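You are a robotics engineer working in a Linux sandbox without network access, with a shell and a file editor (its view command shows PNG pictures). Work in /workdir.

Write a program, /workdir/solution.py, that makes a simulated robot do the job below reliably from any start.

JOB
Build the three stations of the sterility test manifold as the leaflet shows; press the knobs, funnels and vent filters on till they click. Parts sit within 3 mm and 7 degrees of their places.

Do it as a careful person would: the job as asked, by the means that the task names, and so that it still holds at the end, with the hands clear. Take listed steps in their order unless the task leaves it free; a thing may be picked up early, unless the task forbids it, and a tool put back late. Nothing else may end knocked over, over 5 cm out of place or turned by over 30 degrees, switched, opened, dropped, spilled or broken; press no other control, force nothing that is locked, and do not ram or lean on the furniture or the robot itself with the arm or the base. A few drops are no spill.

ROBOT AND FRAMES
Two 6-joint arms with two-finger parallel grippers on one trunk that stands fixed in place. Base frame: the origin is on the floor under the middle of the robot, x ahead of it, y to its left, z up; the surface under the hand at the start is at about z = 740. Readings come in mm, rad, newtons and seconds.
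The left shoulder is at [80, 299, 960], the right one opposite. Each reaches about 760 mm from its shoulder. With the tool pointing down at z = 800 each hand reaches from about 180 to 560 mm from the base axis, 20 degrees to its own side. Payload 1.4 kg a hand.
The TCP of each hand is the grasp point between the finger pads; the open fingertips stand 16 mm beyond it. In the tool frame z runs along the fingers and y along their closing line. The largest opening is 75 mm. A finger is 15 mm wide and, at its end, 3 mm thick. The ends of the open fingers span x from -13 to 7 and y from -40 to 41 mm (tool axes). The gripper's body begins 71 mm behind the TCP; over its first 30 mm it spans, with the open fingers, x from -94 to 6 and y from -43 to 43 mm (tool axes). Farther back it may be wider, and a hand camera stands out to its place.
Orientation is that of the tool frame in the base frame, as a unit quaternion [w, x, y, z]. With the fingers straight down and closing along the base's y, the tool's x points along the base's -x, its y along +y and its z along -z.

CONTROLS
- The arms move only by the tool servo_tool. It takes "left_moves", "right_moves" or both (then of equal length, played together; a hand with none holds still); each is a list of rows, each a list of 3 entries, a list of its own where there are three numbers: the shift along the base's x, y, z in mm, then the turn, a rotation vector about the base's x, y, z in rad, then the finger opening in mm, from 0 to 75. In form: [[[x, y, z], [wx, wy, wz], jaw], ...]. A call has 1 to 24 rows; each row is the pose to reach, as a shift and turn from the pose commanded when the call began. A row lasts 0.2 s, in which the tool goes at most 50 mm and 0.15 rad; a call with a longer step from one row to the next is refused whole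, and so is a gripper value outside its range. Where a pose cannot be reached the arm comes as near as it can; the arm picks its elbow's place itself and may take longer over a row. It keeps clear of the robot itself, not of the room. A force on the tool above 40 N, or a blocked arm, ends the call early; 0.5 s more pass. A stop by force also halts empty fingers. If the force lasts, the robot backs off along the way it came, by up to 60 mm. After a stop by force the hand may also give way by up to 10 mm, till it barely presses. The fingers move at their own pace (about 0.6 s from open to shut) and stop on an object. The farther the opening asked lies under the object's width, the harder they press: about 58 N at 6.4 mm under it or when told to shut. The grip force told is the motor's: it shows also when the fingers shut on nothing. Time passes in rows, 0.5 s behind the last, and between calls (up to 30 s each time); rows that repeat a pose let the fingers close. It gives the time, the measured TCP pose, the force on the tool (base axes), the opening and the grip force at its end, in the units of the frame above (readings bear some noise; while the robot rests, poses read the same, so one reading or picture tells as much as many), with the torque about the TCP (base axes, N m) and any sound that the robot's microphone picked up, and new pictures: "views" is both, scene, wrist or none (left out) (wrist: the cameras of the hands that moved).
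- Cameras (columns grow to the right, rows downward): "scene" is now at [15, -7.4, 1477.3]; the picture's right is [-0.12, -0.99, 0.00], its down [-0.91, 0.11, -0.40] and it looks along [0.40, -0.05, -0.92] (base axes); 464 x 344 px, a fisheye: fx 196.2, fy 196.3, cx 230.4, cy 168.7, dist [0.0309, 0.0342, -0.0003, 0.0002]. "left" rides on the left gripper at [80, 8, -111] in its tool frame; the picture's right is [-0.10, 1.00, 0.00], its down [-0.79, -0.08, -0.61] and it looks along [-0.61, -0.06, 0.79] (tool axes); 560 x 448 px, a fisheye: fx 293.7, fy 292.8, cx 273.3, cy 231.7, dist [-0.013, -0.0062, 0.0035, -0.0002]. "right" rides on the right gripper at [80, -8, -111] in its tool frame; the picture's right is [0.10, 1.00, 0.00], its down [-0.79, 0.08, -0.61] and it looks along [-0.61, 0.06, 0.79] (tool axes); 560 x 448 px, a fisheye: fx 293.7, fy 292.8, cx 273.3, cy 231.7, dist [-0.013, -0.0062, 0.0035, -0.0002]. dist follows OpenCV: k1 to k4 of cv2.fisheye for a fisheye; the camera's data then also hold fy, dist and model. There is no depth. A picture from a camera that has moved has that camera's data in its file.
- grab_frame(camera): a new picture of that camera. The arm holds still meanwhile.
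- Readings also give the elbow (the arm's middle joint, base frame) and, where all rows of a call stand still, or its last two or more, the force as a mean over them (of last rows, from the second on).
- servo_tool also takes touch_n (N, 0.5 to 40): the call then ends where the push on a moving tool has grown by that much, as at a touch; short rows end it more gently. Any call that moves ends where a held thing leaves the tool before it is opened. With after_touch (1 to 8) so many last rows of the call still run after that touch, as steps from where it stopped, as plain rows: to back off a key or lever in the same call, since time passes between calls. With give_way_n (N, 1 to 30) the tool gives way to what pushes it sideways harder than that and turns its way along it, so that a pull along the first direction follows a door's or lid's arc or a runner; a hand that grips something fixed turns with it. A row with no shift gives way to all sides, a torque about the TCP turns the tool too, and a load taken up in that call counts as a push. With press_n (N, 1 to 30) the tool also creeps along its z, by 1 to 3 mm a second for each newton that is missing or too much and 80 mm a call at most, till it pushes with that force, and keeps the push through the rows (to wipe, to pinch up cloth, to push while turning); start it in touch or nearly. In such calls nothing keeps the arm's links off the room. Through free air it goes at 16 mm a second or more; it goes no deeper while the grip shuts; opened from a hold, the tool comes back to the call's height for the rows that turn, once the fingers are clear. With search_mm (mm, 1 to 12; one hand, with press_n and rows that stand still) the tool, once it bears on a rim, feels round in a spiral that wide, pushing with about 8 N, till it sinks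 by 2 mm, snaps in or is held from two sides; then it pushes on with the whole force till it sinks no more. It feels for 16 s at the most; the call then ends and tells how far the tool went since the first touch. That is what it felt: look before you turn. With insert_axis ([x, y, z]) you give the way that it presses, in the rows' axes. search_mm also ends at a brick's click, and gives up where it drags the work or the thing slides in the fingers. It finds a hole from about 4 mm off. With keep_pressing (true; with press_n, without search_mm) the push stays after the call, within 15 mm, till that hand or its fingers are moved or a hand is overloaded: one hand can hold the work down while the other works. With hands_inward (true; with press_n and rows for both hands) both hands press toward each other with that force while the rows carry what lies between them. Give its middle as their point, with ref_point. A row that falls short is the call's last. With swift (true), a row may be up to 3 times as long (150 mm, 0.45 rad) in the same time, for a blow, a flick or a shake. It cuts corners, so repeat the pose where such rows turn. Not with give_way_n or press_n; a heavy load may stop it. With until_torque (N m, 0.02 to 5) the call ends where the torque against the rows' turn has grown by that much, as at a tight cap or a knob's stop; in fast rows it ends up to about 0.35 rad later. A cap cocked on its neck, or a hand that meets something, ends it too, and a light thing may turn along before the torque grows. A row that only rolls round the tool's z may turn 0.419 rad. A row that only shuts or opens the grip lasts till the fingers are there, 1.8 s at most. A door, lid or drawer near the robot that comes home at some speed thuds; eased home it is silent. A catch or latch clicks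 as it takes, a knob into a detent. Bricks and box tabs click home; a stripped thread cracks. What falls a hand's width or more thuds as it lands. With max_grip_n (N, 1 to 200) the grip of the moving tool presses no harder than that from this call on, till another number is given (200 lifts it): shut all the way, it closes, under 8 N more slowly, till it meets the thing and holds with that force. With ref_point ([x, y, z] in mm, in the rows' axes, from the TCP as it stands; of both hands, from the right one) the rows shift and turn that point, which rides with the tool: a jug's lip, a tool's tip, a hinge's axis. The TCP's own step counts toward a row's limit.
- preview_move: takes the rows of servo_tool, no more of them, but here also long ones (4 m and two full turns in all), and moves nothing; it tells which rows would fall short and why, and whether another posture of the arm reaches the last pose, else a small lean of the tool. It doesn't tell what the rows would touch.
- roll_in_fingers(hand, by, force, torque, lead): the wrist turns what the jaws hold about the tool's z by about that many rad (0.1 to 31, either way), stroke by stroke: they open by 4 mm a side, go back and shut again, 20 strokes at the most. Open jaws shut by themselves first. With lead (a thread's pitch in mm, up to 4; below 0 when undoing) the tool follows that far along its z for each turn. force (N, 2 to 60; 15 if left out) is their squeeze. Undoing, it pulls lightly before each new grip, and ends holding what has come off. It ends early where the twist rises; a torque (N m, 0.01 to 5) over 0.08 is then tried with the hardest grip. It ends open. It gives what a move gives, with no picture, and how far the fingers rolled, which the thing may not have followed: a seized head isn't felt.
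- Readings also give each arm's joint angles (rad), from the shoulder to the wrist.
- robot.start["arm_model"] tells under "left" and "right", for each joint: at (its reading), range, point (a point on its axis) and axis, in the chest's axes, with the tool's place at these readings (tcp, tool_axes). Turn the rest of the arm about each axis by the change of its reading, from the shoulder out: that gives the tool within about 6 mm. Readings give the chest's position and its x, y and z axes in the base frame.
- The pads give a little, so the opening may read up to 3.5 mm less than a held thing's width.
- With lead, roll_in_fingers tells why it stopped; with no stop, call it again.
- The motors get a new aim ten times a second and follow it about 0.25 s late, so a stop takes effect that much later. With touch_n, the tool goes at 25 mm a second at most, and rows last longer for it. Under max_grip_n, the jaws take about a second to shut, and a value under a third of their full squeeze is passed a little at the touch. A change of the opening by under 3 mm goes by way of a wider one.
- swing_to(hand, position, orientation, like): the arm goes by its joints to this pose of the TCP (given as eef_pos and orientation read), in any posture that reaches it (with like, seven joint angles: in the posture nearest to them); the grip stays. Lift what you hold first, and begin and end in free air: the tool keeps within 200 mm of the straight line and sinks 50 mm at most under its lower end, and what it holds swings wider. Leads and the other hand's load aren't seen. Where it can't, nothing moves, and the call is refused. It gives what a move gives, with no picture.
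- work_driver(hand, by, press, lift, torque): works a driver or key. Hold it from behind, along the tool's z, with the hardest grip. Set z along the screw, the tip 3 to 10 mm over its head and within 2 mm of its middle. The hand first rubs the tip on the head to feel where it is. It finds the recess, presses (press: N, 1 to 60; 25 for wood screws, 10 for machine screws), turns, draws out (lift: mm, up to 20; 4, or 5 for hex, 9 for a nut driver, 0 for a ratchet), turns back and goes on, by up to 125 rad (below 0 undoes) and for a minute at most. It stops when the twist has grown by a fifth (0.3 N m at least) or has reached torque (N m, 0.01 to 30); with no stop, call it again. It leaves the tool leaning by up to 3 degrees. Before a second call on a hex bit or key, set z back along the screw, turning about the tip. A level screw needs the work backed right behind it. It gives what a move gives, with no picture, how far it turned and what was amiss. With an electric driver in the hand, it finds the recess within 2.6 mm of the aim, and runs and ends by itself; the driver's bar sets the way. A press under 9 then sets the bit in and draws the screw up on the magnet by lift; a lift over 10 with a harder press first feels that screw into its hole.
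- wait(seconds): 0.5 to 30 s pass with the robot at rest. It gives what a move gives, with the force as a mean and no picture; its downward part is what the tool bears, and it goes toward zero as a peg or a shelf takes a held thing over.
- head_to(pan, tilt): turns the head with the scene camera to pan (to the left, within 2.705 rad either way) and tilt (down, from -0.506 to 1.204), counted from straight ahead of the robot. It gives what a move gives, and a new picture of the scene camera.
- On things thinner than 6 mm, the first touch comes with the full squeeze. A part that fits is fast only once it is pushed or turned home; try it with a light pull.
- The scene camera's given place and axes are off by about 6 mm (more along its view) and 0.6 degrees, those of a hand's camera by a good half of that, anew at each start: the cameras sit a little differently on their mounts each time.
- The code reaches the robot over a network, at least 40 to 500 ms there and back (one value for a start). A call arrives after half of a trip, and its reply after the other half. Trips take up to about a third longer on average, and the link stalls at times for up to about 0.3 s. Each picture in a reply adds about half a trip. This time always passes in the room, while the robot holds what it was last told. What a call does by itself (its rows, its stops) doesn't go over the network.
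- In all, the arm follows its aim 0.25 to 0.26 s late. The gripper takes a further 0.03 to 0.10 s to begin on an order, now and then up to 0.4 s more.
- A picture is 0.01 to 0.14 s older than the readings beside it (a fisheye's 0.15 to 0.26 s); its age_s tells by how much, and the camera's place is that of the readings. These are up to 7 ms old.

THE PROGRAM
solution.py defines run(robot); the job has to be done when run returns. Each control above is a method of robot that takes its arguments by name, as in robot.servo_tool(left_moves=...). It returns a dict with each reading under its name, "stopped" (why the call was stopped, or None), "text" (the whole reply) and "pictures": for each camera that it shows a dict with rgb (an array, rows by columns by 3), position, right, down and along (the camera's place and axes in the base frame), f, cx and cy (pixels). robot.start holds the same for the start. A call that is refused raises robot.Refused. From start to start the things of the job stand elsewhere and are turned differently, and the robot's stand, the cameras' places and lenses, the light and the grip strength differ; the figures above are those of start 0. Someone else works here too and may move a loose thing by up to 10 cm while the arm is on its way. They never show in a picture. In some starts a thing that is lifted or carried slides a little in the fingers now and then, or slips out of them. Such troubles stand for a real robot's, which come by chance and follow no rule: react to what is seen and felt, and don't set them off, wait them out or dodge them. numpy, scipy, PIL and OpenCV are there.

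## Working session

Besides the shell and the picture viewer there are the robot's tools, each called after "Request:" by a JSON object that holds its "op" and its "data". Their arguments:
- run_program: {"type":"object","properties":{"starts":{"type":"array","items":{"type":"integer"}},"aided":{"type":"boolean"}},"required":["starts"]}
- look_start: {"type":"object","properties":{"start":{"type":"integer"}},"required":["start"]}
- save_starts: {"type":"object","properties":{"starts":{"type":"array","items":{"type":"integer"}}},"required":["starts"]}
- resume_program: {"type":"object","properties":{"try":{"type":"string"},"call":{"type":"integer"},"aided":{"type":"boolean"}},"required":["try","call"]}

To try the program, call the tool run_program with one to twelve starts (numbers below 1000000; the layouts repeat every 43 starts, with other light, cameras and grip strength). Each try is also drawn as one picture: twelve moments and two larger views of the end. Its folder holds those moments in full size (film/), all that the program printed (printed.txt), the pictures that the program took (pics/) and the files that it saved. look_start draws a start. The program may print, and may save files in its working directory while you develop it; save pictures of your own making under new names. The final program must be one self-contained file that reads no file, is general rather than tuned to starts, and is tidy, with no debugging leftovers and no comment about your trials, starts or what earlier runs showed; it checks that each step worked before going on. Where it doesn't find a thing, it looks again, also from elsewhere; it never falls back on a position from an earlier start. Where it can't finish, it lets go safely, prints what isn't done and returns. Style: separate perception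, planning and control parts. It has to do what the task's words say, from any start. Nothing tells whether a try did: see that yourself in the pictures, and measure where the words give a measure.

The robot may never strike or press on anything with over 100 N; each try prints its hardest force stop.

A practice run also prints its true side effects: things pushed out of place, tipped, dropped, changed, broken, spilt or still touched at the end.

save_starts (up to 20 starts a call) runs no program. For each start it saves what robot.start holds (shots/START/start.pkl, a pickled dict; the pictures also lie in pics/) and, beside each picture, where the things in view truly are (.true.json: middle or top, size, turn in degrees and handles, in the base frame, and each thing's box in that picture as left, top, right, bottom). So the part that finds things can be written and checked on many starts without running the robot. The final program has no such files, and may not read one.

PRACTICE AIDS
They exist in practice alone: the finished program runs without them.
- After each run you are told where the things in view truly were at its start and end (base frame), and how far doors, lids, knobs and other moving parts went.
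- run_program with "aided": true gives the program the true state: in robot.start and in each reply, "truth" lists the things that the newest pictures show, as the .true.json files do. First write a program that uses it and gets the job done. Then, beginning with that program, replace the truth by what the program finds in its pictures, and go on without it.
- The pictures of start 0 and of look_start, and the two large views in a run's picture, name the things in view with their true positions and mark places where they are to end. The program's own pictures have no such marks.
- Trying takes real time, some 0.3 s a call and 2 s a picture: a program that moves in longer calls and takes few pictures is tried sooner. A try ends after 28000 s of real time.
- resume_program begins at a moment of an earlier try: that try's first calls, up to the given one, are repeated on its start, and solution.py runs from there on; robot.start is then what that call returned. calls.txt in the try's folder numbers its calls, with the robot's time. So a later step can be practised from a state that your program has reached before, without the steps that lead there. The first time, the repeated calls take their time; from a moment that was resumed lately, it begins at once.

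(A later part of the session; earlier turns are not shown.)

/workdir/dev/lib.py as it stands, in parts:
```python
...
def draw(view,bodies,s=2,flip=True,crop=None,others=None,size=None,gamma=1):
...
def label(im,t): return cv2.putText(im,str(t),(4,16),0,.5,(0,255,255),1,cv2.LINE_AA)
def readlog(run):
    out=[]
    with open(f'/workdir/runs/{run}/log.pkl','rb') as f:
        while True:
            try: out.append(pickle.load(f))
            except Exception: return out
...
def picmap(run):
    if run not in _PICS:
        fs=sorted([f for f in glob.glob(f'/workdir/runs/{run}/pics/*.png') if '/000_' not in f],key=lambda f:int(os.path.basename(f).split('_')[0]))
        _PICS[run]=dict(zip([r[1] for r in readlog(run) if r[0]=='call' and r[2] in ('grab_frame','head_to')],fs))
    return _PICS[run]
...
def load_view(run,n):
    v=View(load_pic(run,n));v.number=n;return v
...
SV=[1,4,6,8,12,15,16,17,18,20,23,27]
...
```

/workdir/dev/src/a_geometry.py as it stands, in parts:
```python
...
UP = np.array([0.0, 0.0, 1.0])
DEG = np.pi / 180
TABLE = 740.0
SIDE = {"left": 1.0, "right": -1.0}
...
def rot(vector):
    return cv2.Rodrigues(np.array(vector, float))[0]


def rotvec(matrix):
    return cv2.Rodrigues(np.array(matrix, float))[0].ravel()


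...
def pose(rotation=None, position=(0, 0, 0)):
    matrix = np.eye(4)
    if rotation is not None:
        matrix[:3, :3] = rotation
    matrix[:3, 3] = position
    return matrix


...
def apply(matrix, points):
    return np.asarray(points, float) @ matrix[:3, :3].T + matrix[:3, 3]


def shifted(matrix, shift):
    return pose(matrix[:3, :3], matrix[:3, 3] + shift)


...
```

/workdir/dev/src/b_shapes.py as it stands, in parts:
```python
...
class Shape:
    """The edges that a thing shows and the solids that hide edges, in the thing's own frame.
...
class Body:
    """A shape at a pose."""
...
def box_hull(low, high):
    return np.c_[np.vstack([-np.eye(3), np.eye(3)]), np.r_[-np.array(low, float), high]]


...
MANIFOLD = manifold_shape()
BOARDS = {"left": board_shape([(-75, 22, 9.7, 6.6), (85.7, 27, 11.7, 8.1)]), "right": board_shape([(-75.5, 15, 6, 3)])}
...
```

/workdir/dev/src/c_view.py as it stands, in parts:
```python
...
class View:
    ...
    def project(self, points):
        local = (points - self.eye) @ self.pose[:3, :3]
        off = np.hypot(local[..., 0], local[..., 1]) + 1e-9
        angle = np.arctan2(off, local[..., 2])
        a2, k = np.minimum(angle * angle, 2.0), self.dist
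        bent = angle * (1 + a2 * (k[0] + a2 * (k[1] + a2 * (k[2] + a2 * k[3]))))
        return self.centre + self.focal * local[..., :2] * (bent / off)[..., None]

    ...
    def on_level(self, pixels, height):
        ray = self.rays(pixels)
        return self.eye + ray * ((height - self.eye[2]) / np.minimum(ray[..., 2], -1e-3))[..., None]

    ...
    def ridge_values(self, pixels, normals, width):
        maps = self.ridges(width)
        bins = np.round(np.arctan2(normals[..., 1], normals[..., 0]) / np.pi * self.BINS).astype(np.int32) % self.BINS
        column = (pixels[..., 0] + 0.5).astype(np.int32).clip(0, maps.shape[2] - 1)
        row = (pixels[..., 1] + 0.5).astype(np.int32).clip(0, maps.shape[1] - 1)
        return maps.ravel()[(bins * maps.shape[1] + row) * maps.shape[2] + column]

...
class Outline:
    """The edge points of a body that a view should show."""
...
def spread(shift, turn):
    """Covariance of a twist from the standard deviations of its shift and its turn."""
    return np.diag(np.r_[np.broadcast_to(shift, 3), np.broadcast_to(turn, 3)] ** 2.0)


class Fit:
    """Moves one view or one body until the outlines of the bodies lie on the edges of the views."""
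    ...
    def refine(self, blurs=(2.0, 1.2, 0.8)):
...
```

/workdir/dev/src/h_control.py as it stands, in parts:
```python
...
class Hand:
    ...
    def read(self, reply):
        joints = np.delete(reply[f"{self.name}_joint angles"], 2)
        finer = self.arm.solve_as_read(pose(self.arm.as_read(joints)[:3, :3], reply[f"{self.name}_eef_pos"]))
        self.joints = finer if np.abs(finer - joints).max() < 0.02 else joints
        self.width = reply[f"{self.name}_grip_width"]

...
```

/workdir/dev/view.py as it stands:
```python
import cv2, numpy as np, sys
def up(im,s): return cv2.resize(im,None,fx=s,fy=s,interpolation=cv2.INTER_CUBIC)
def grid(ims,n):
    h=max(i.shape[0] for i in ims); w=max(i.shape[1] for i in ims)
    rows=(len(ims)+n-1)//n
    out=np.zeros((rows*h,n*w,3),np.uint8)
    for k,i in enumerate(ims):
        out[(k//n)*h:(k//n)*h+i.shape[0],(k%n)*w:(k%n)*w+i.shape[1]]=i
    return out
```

View /workdir/v/a.png

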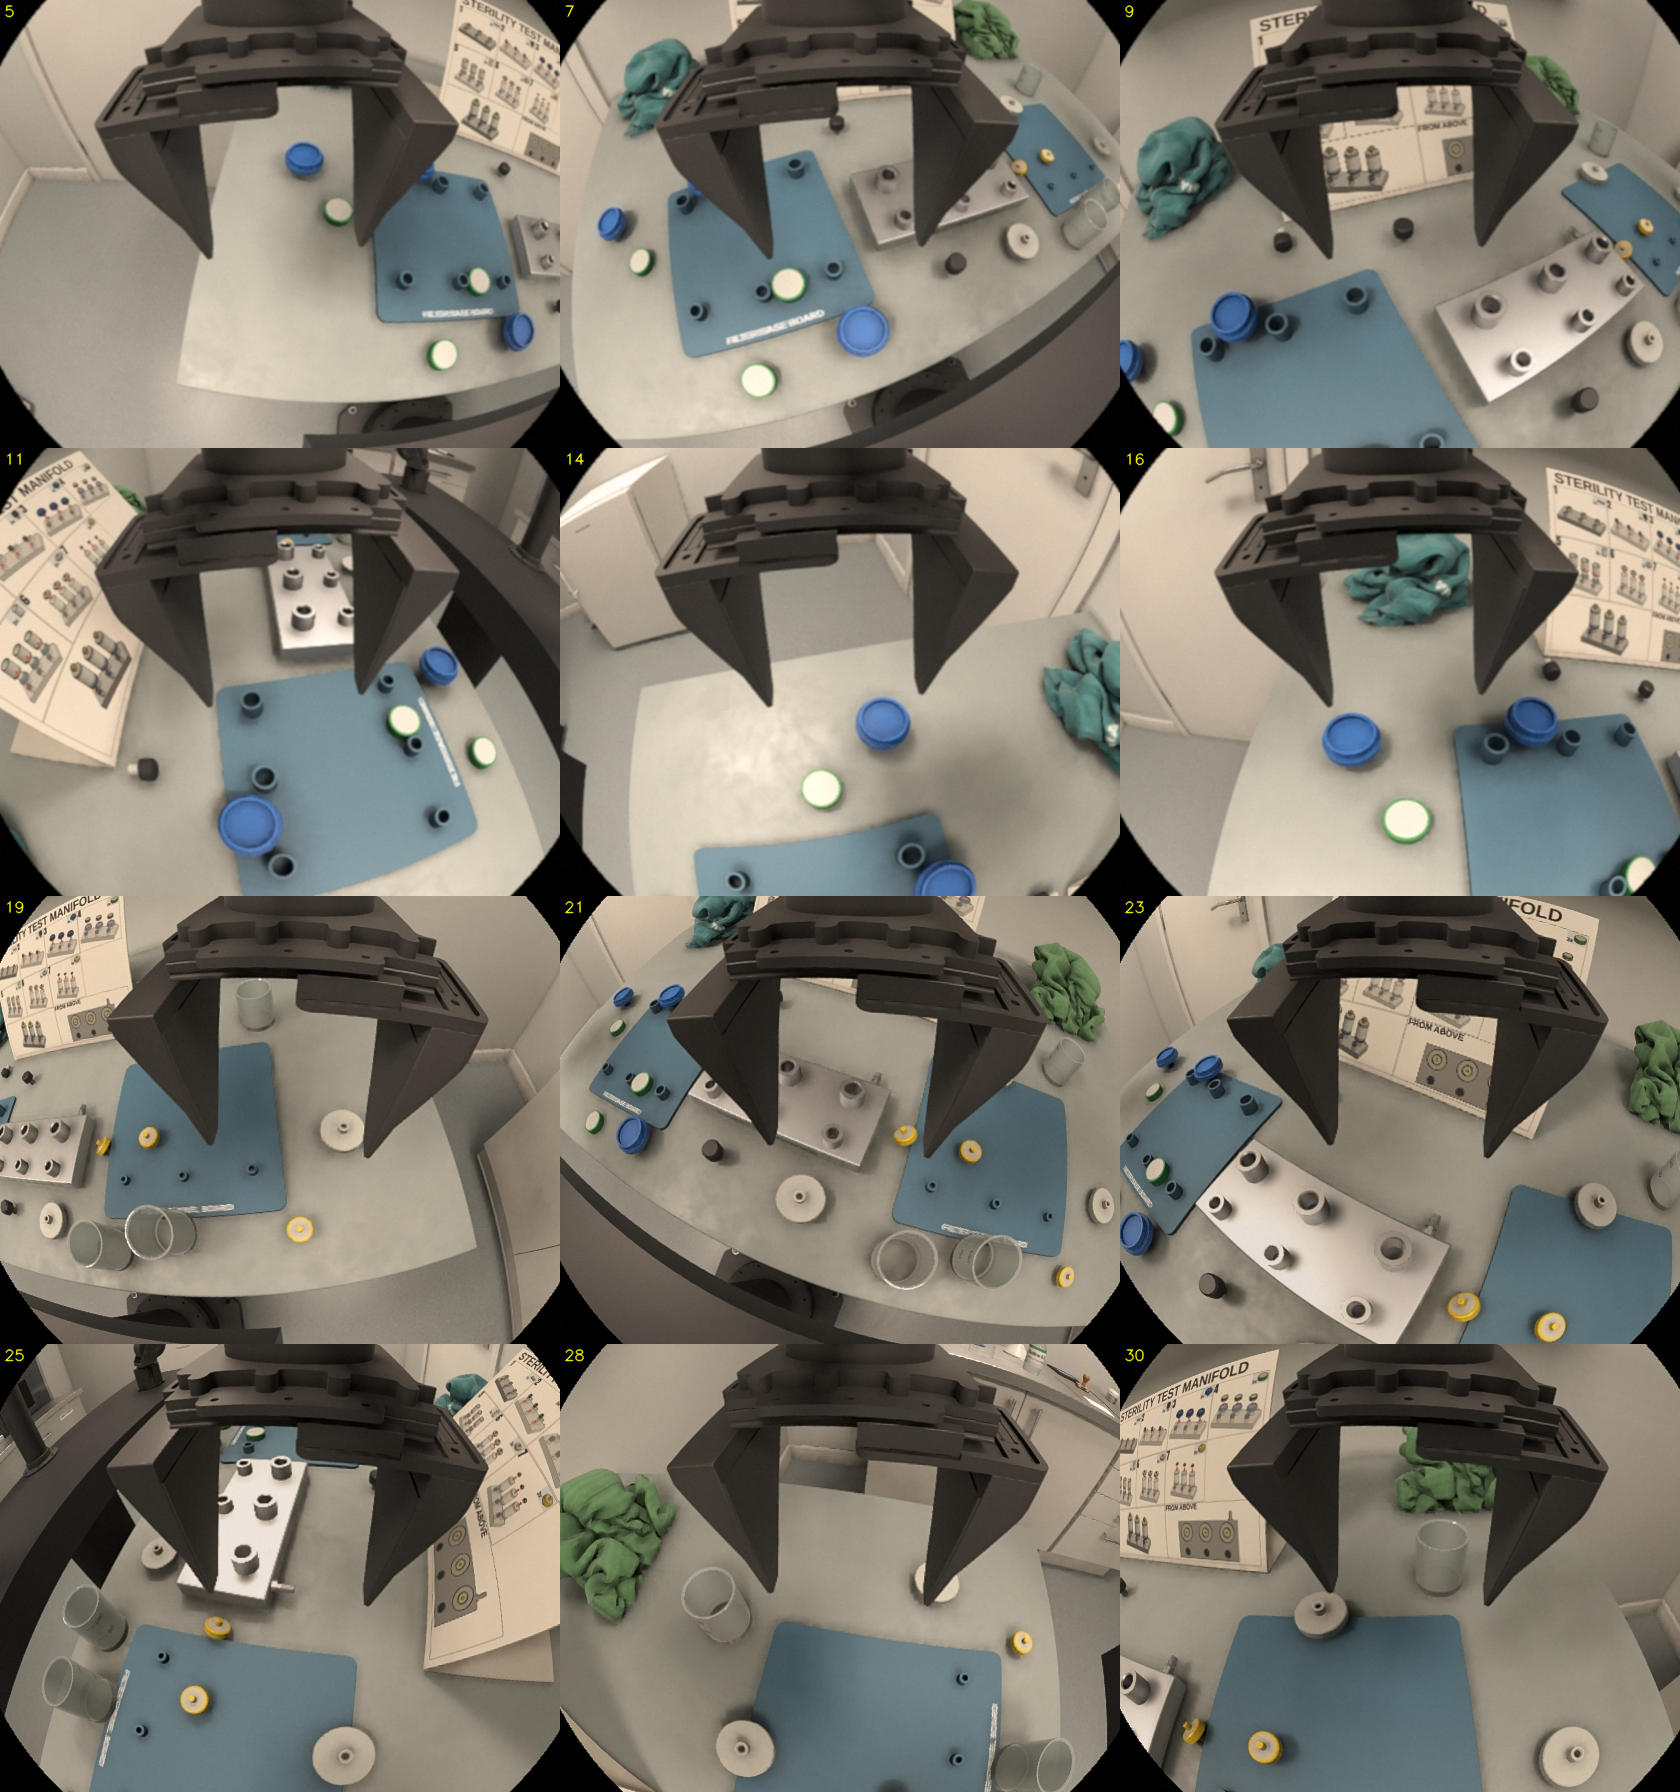

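View /workdir/v/b.png

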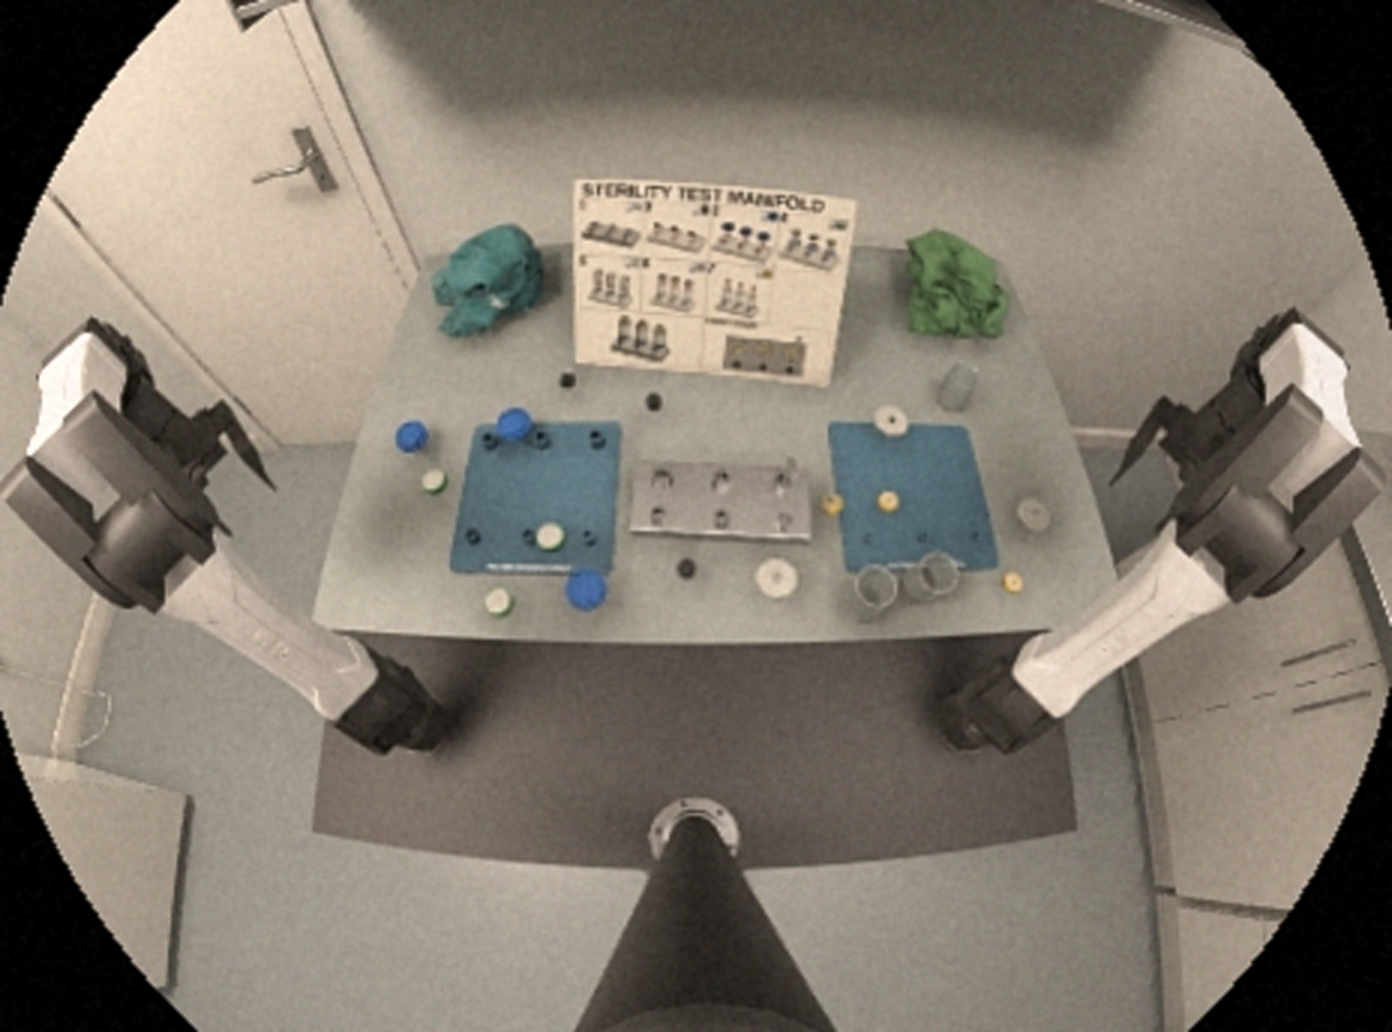

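```bash
cd /workdir/dev; cat > src/e_detect.py <<'E'
# ======================================================================================
# Perception: finding things
# ======================================================================================


def sweep(view, body, about, reach, width):
    """Shifts a body on its level to where its outline best meets the picture's edges, and says how well."""
    outline = Outline(view, body)
    if len(outline) < 20:
        return 0.0
    every, steps = len(outline) // 90 + 1, np.arange(-reach, reach + 1, width, dtype=np.float32)
    shifts = np.stack(np.meshgrid(steps, steps), -1).reshape(-1, 1, 2)
    marks = view.ridge_values(outline.pixels[::every].astype(np.float32) + shifts, outline.normals[::every], width).mean(1)
    body.pose = shifted(body.pose, view.on_level(view.project(about) + shifts[marks.argmax(), 0], about[2]) - about)
    return marks.max()


def locate(view, shape, xs, ys, yaws):
    """Fits of a thing that stands on the table, the best first, searched from a coarse grid of poses."""
    bodies = [Body(shape, pose(rot(yaw * DEG * UP), (x, y, TABLE))) for x, y, yaw in itertools.product(xs, ys, yaws)]
    bodies.sort(key=lambda body: -sweep(view, body, body.place, 14, 1))
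    fits = [Fit(body, spread((8, 8, 3), (0, 0, 3 * DEG)), [view], [body]).refine((1.2, 0.8)) for body in bodies[:16]]
    return sorted(fits, key=lambda fit: -fit.score)
E
cat > d1.py <<'E'
exec(open('lib.py').read())
def leaflet_shape(w=211.5,l=295,a=.45):
    lean=pose(rot([0,a,0]))
    c=apply(lean,[(0,-w,0),(0,w,0),(0,w,l),(0,-w,l)])
    h=box_hull((0,-w,0),(100,w,l));h[:,:3]=h[:,:3]@lean[:3,:3].T
    return Shape(lines=list(zip(c,np.roll(c,1,0))),hulls=[h],spacing=5)
LEAFLET=leaflet_shape()
ims=[]
yaw=lambda b:round(rotvec(b.pose[:3,:3])[2]/DEG,1)
for s in SV:
    run=f'010_start{s}';v=load_view(run,list(picmap(run))[0]);t0=time.time()
    m=locate(v,MANIFOLD,range(250,700,100),range(-200,201,100),range(0,360,5))
    b=[locate(v,BOARDS[n],range(300,700,100),[sd*230,sd*330],range(-12,13,3)) for n,sd in SIDE.items()]
    l=locate(v,LEAFLET,range(500,900,80),range(-160,161,80),range(-21,22,3))
    T=[t for r in readlog(run) if r[0]=='call' and r[2]=='head_to' for t in r[4]['truth'] if t['name']=='filter manifold'][0]
    print(s,round(time.time()-t0,1),T['centre'],T['yaw'],[(round(f.score,2),yaw(f.free)) for f in m[:8]],m[0].free.place)
    print('    ',[(round(f[0].score,2),f[0].free.place,yaw(f[0].free)) for f in (*b,l)])
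    ims.append(label(draw(v,[f[0].free for f in (m,*b,l)],3,False)[120:700,330:1060].copy(),s))
cv2.imwrite('../v/a.png',cv2.resize(grid(ims,3),None,fx=.8,fy=.8,interpolation=cv2.INTER_AREA))
E
python3 d1.py | sed 's/np.float64//g'
```

```text
1 4.3 [507.0, -50.0, 766.0] 90.0 [(0.57, (89.5)), (0.57, (89.5)), (0.57, (89.4)), (0.57, (89.3)), (0.57, (89.4)), (0.57, (89.4)), (0.57, (89.4)), (0.56, (89.7))] [513.4  -42.49 736.61]
     [(0.66, array([471.26, 239.11, 740.41]), (-2.1)), (0.7, array([ 461.69, -319.1 ,  738.43]), (-0.2)), (0.68, array([688.14, -48.97, 737.37]), (-5.0))]
4 4.4 [401.0, -41.0, 766.0] -94.0 [(0.56, (-93.2)), (0.56, (-93.2)), (0.56, (-93.3)), (0.56, (-93.2)), (0.56, (-93.2)), (0.55, (-93.3)), (0.55, (-93.4)), (0.55, (-93.1))] [412.73 -40.64 735.7 ]
     [(0.61, array([421.27, 226.97, 736.55]), (0.3)), (0.56, array([ 423.36, -327.84,  738.18]), (0.0)), (0.68, array([649.3 , -13.1 , 737.32]), (-6.8))]
6 4.2 [417.0, -56.0, 766.0] -82.0 [(0.56, (-80.9)), (0.56, (-80.9)), (0.56, (-80.9)), (0.56, (-80.7)), (0.56, (-80.9)), (0.56, (-80.9)), (0.56, (-80.8)), (0.56, (-80.9))] [417.88 -50.97 738.93]
     [(0.65, array([356.01, 232.57, 738.42]), (0.9)), (0.6, array([ 362.86, -324.16,  742.38]), (0.4)), (0.67, array([575.82, -23.41, 740.1 ]), (10.7))]
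8 4.3 [305.0, 10.0, 766.0] 18.0 [(0.54, (18.3)), (0.54, (18.3)), (0.54, (18.3)), (0.53, (18.3)), (0.5, (18.6)), (0.5, (18.1)), (0.38, (-162.1)), (0.38, (84.7))] [303.43  26.26 738.15]
     [(0.62, array([352.26, 295.64, 743.14]), (0.8)), (0.61, array([ 359.04, -260.33,  736.76]), (0.7)), (0.66, array([555.37,  28.24, 738.61]), (-1.9))]
12 4.3 [480.0, 0.0, 766.0] -90.0 [(0.59, (-90.2)), (0.58, (-90.4)), (0.58, (-90.3)), (0.58, (-90.2)), (0.58, (-90.5)), (0.58, (-90.5)), (0.57, (-90.2)), (0.54, (-89.9))] [484.8    3.55 741.16]
     [(0.65, array([464.18, 283.91, 744.34]), (-0.3)), (0.63, array([ 463.14, -275.85,  742.9 ]), (0.0)), (0.71, array([673.81,   9.93, 743.83]), (-0.2))]
15 4.4 [260.0, -41.0, 766.0] -101.0 [(0.53, (-100.6)), (0.53, (-100.8)), (0.52, (-100.8)), (0.52, (-100.4)), (0.37, (80.7)), (0.36, (78.9)), (0.35, (80.3)), (0.35, (-99.2))] [248.87 -39.61 731.78]
     [(0.61, array([346.19, 230.73, 737.26]), (-0.1)), (0.64, array([ 346.73, -324.6 ,  738.8 ]), (-0.2)), (0.65, array([564.12, -93.75, 736.77]), (-4.4))]
16 4.3 [406.0, -50.0, 766.0] -13.0 [(0.55, (-11.4)), (0.55, (-11.3)), (0.54, (-11.4)), (0.54, (-11.3)), (0.54, (-11.4)), (0.54, (-11.3)), (0.54, (-11.3)), (0.53, (-11.0))] [407.6  -41.99 744.13]
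     [(0.6, array([457.65, 289.68, 745.65]), (0.6)), (0.56, array([ 463.51, -270.67,  744.16]), (1.0)), (0.69, array([642.6 , -29.49, 745.9 ]), (-2.9))]
17 4.3 [547.0, 57.0, 766.0] -90.0 [(0.54, (-89.6)), (0.54, (-89.5)), (0.54, (-89.9)), (0.54, (-89.8)), (0.53, (-89.5)), (0.53, (-89.8)), (0.53, (-89.7)), (0.48, (-89.6))] [558.85  60.74 739.63]
     [(0.64, array([517.1 , 332.84, 743.42]), (0.4)), (0.61, array([ 520.83, -226.06,  742.57]), (0.4)), (0.7, array([748.42,  41.74, 742.98]), (-6.1))]
18 4.4 [493.0, -56.0, 766.0] -94.0 [(0.57, (-94.0)), (0.57, (-93.8)), (0.57, (-93.9)), (0.57, (-93.9)), (0.57, (-93.8)), (0.57, (-93.9)), (0.57, (-93.9)), (0.57, (-93.8))] [495.96 -62.99 738.05]
     [(0.59, array([462.21, 222.59, 738.51]), (-0.2)), (0.67, array([ 460.07, -334.74,  743.16]), (0.2)), (0.69, array([689.19,   5.36, 738.85]), (-7.6))]
20 4.4 [479.0, -96.0, 766.0] -85.0 [(0.56, (-84.2)), (0.56, (-84.2)), (0.56, (-84.1)), (0.56, (-84.1)), (0.56, (-84.2)), (0.56, (-84.3)), (0.4, (95.9)), (0.39, (95.6))] [491.01 -89.33 737.13]
     [(0.64, array([417.58, 186.03, 740.77]), (0.4)), (0.64, array([ 423.63, -370.18,  738.99]), (0.8)), (0.69, array([649.35, -74.39, 739.57]), (2.7))]
23 4.4 [355.0, 115.0, 766.0] 160.0 [(0.53, (160.2)), (0.53, (160.2)), (0.52, (160.4)), (0.37, (-19.1)), (0.37, (90.1)), (0.36, (-18.1)), (0.35, (-22.1)), (0.33, (160.1))] [358.64 105.63 739.14]
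     [(0.61, array([361.77, 369.25, 737.94]), (0.4)), (0.63, array([ 361.28, -188.97,  742.62]), (0.3)), (0.67, array([563.8 , 106.68, 740.98]), (-1.3))]
27 4.3 [477.0, 54.0, 766.0] 66.0 [(0.54, (65.4)), (0.54, (65.4)), (0.53, (65.4)), (0.53, (65.4)), (0.53, (65.2)), (0.53, (65.2)), (0.53, (65.1)), (0.53, (65.2))] [479.82  55.53 739.46]
     [(0.56, array([462.51, 330.22, 741.33]), (-0.5)), (0.72, array([ 456.72, -226.75,  740.64]), (-0.3)), (0.68, array([682.37,  49.16, 738.67]), (-3.7))]
```

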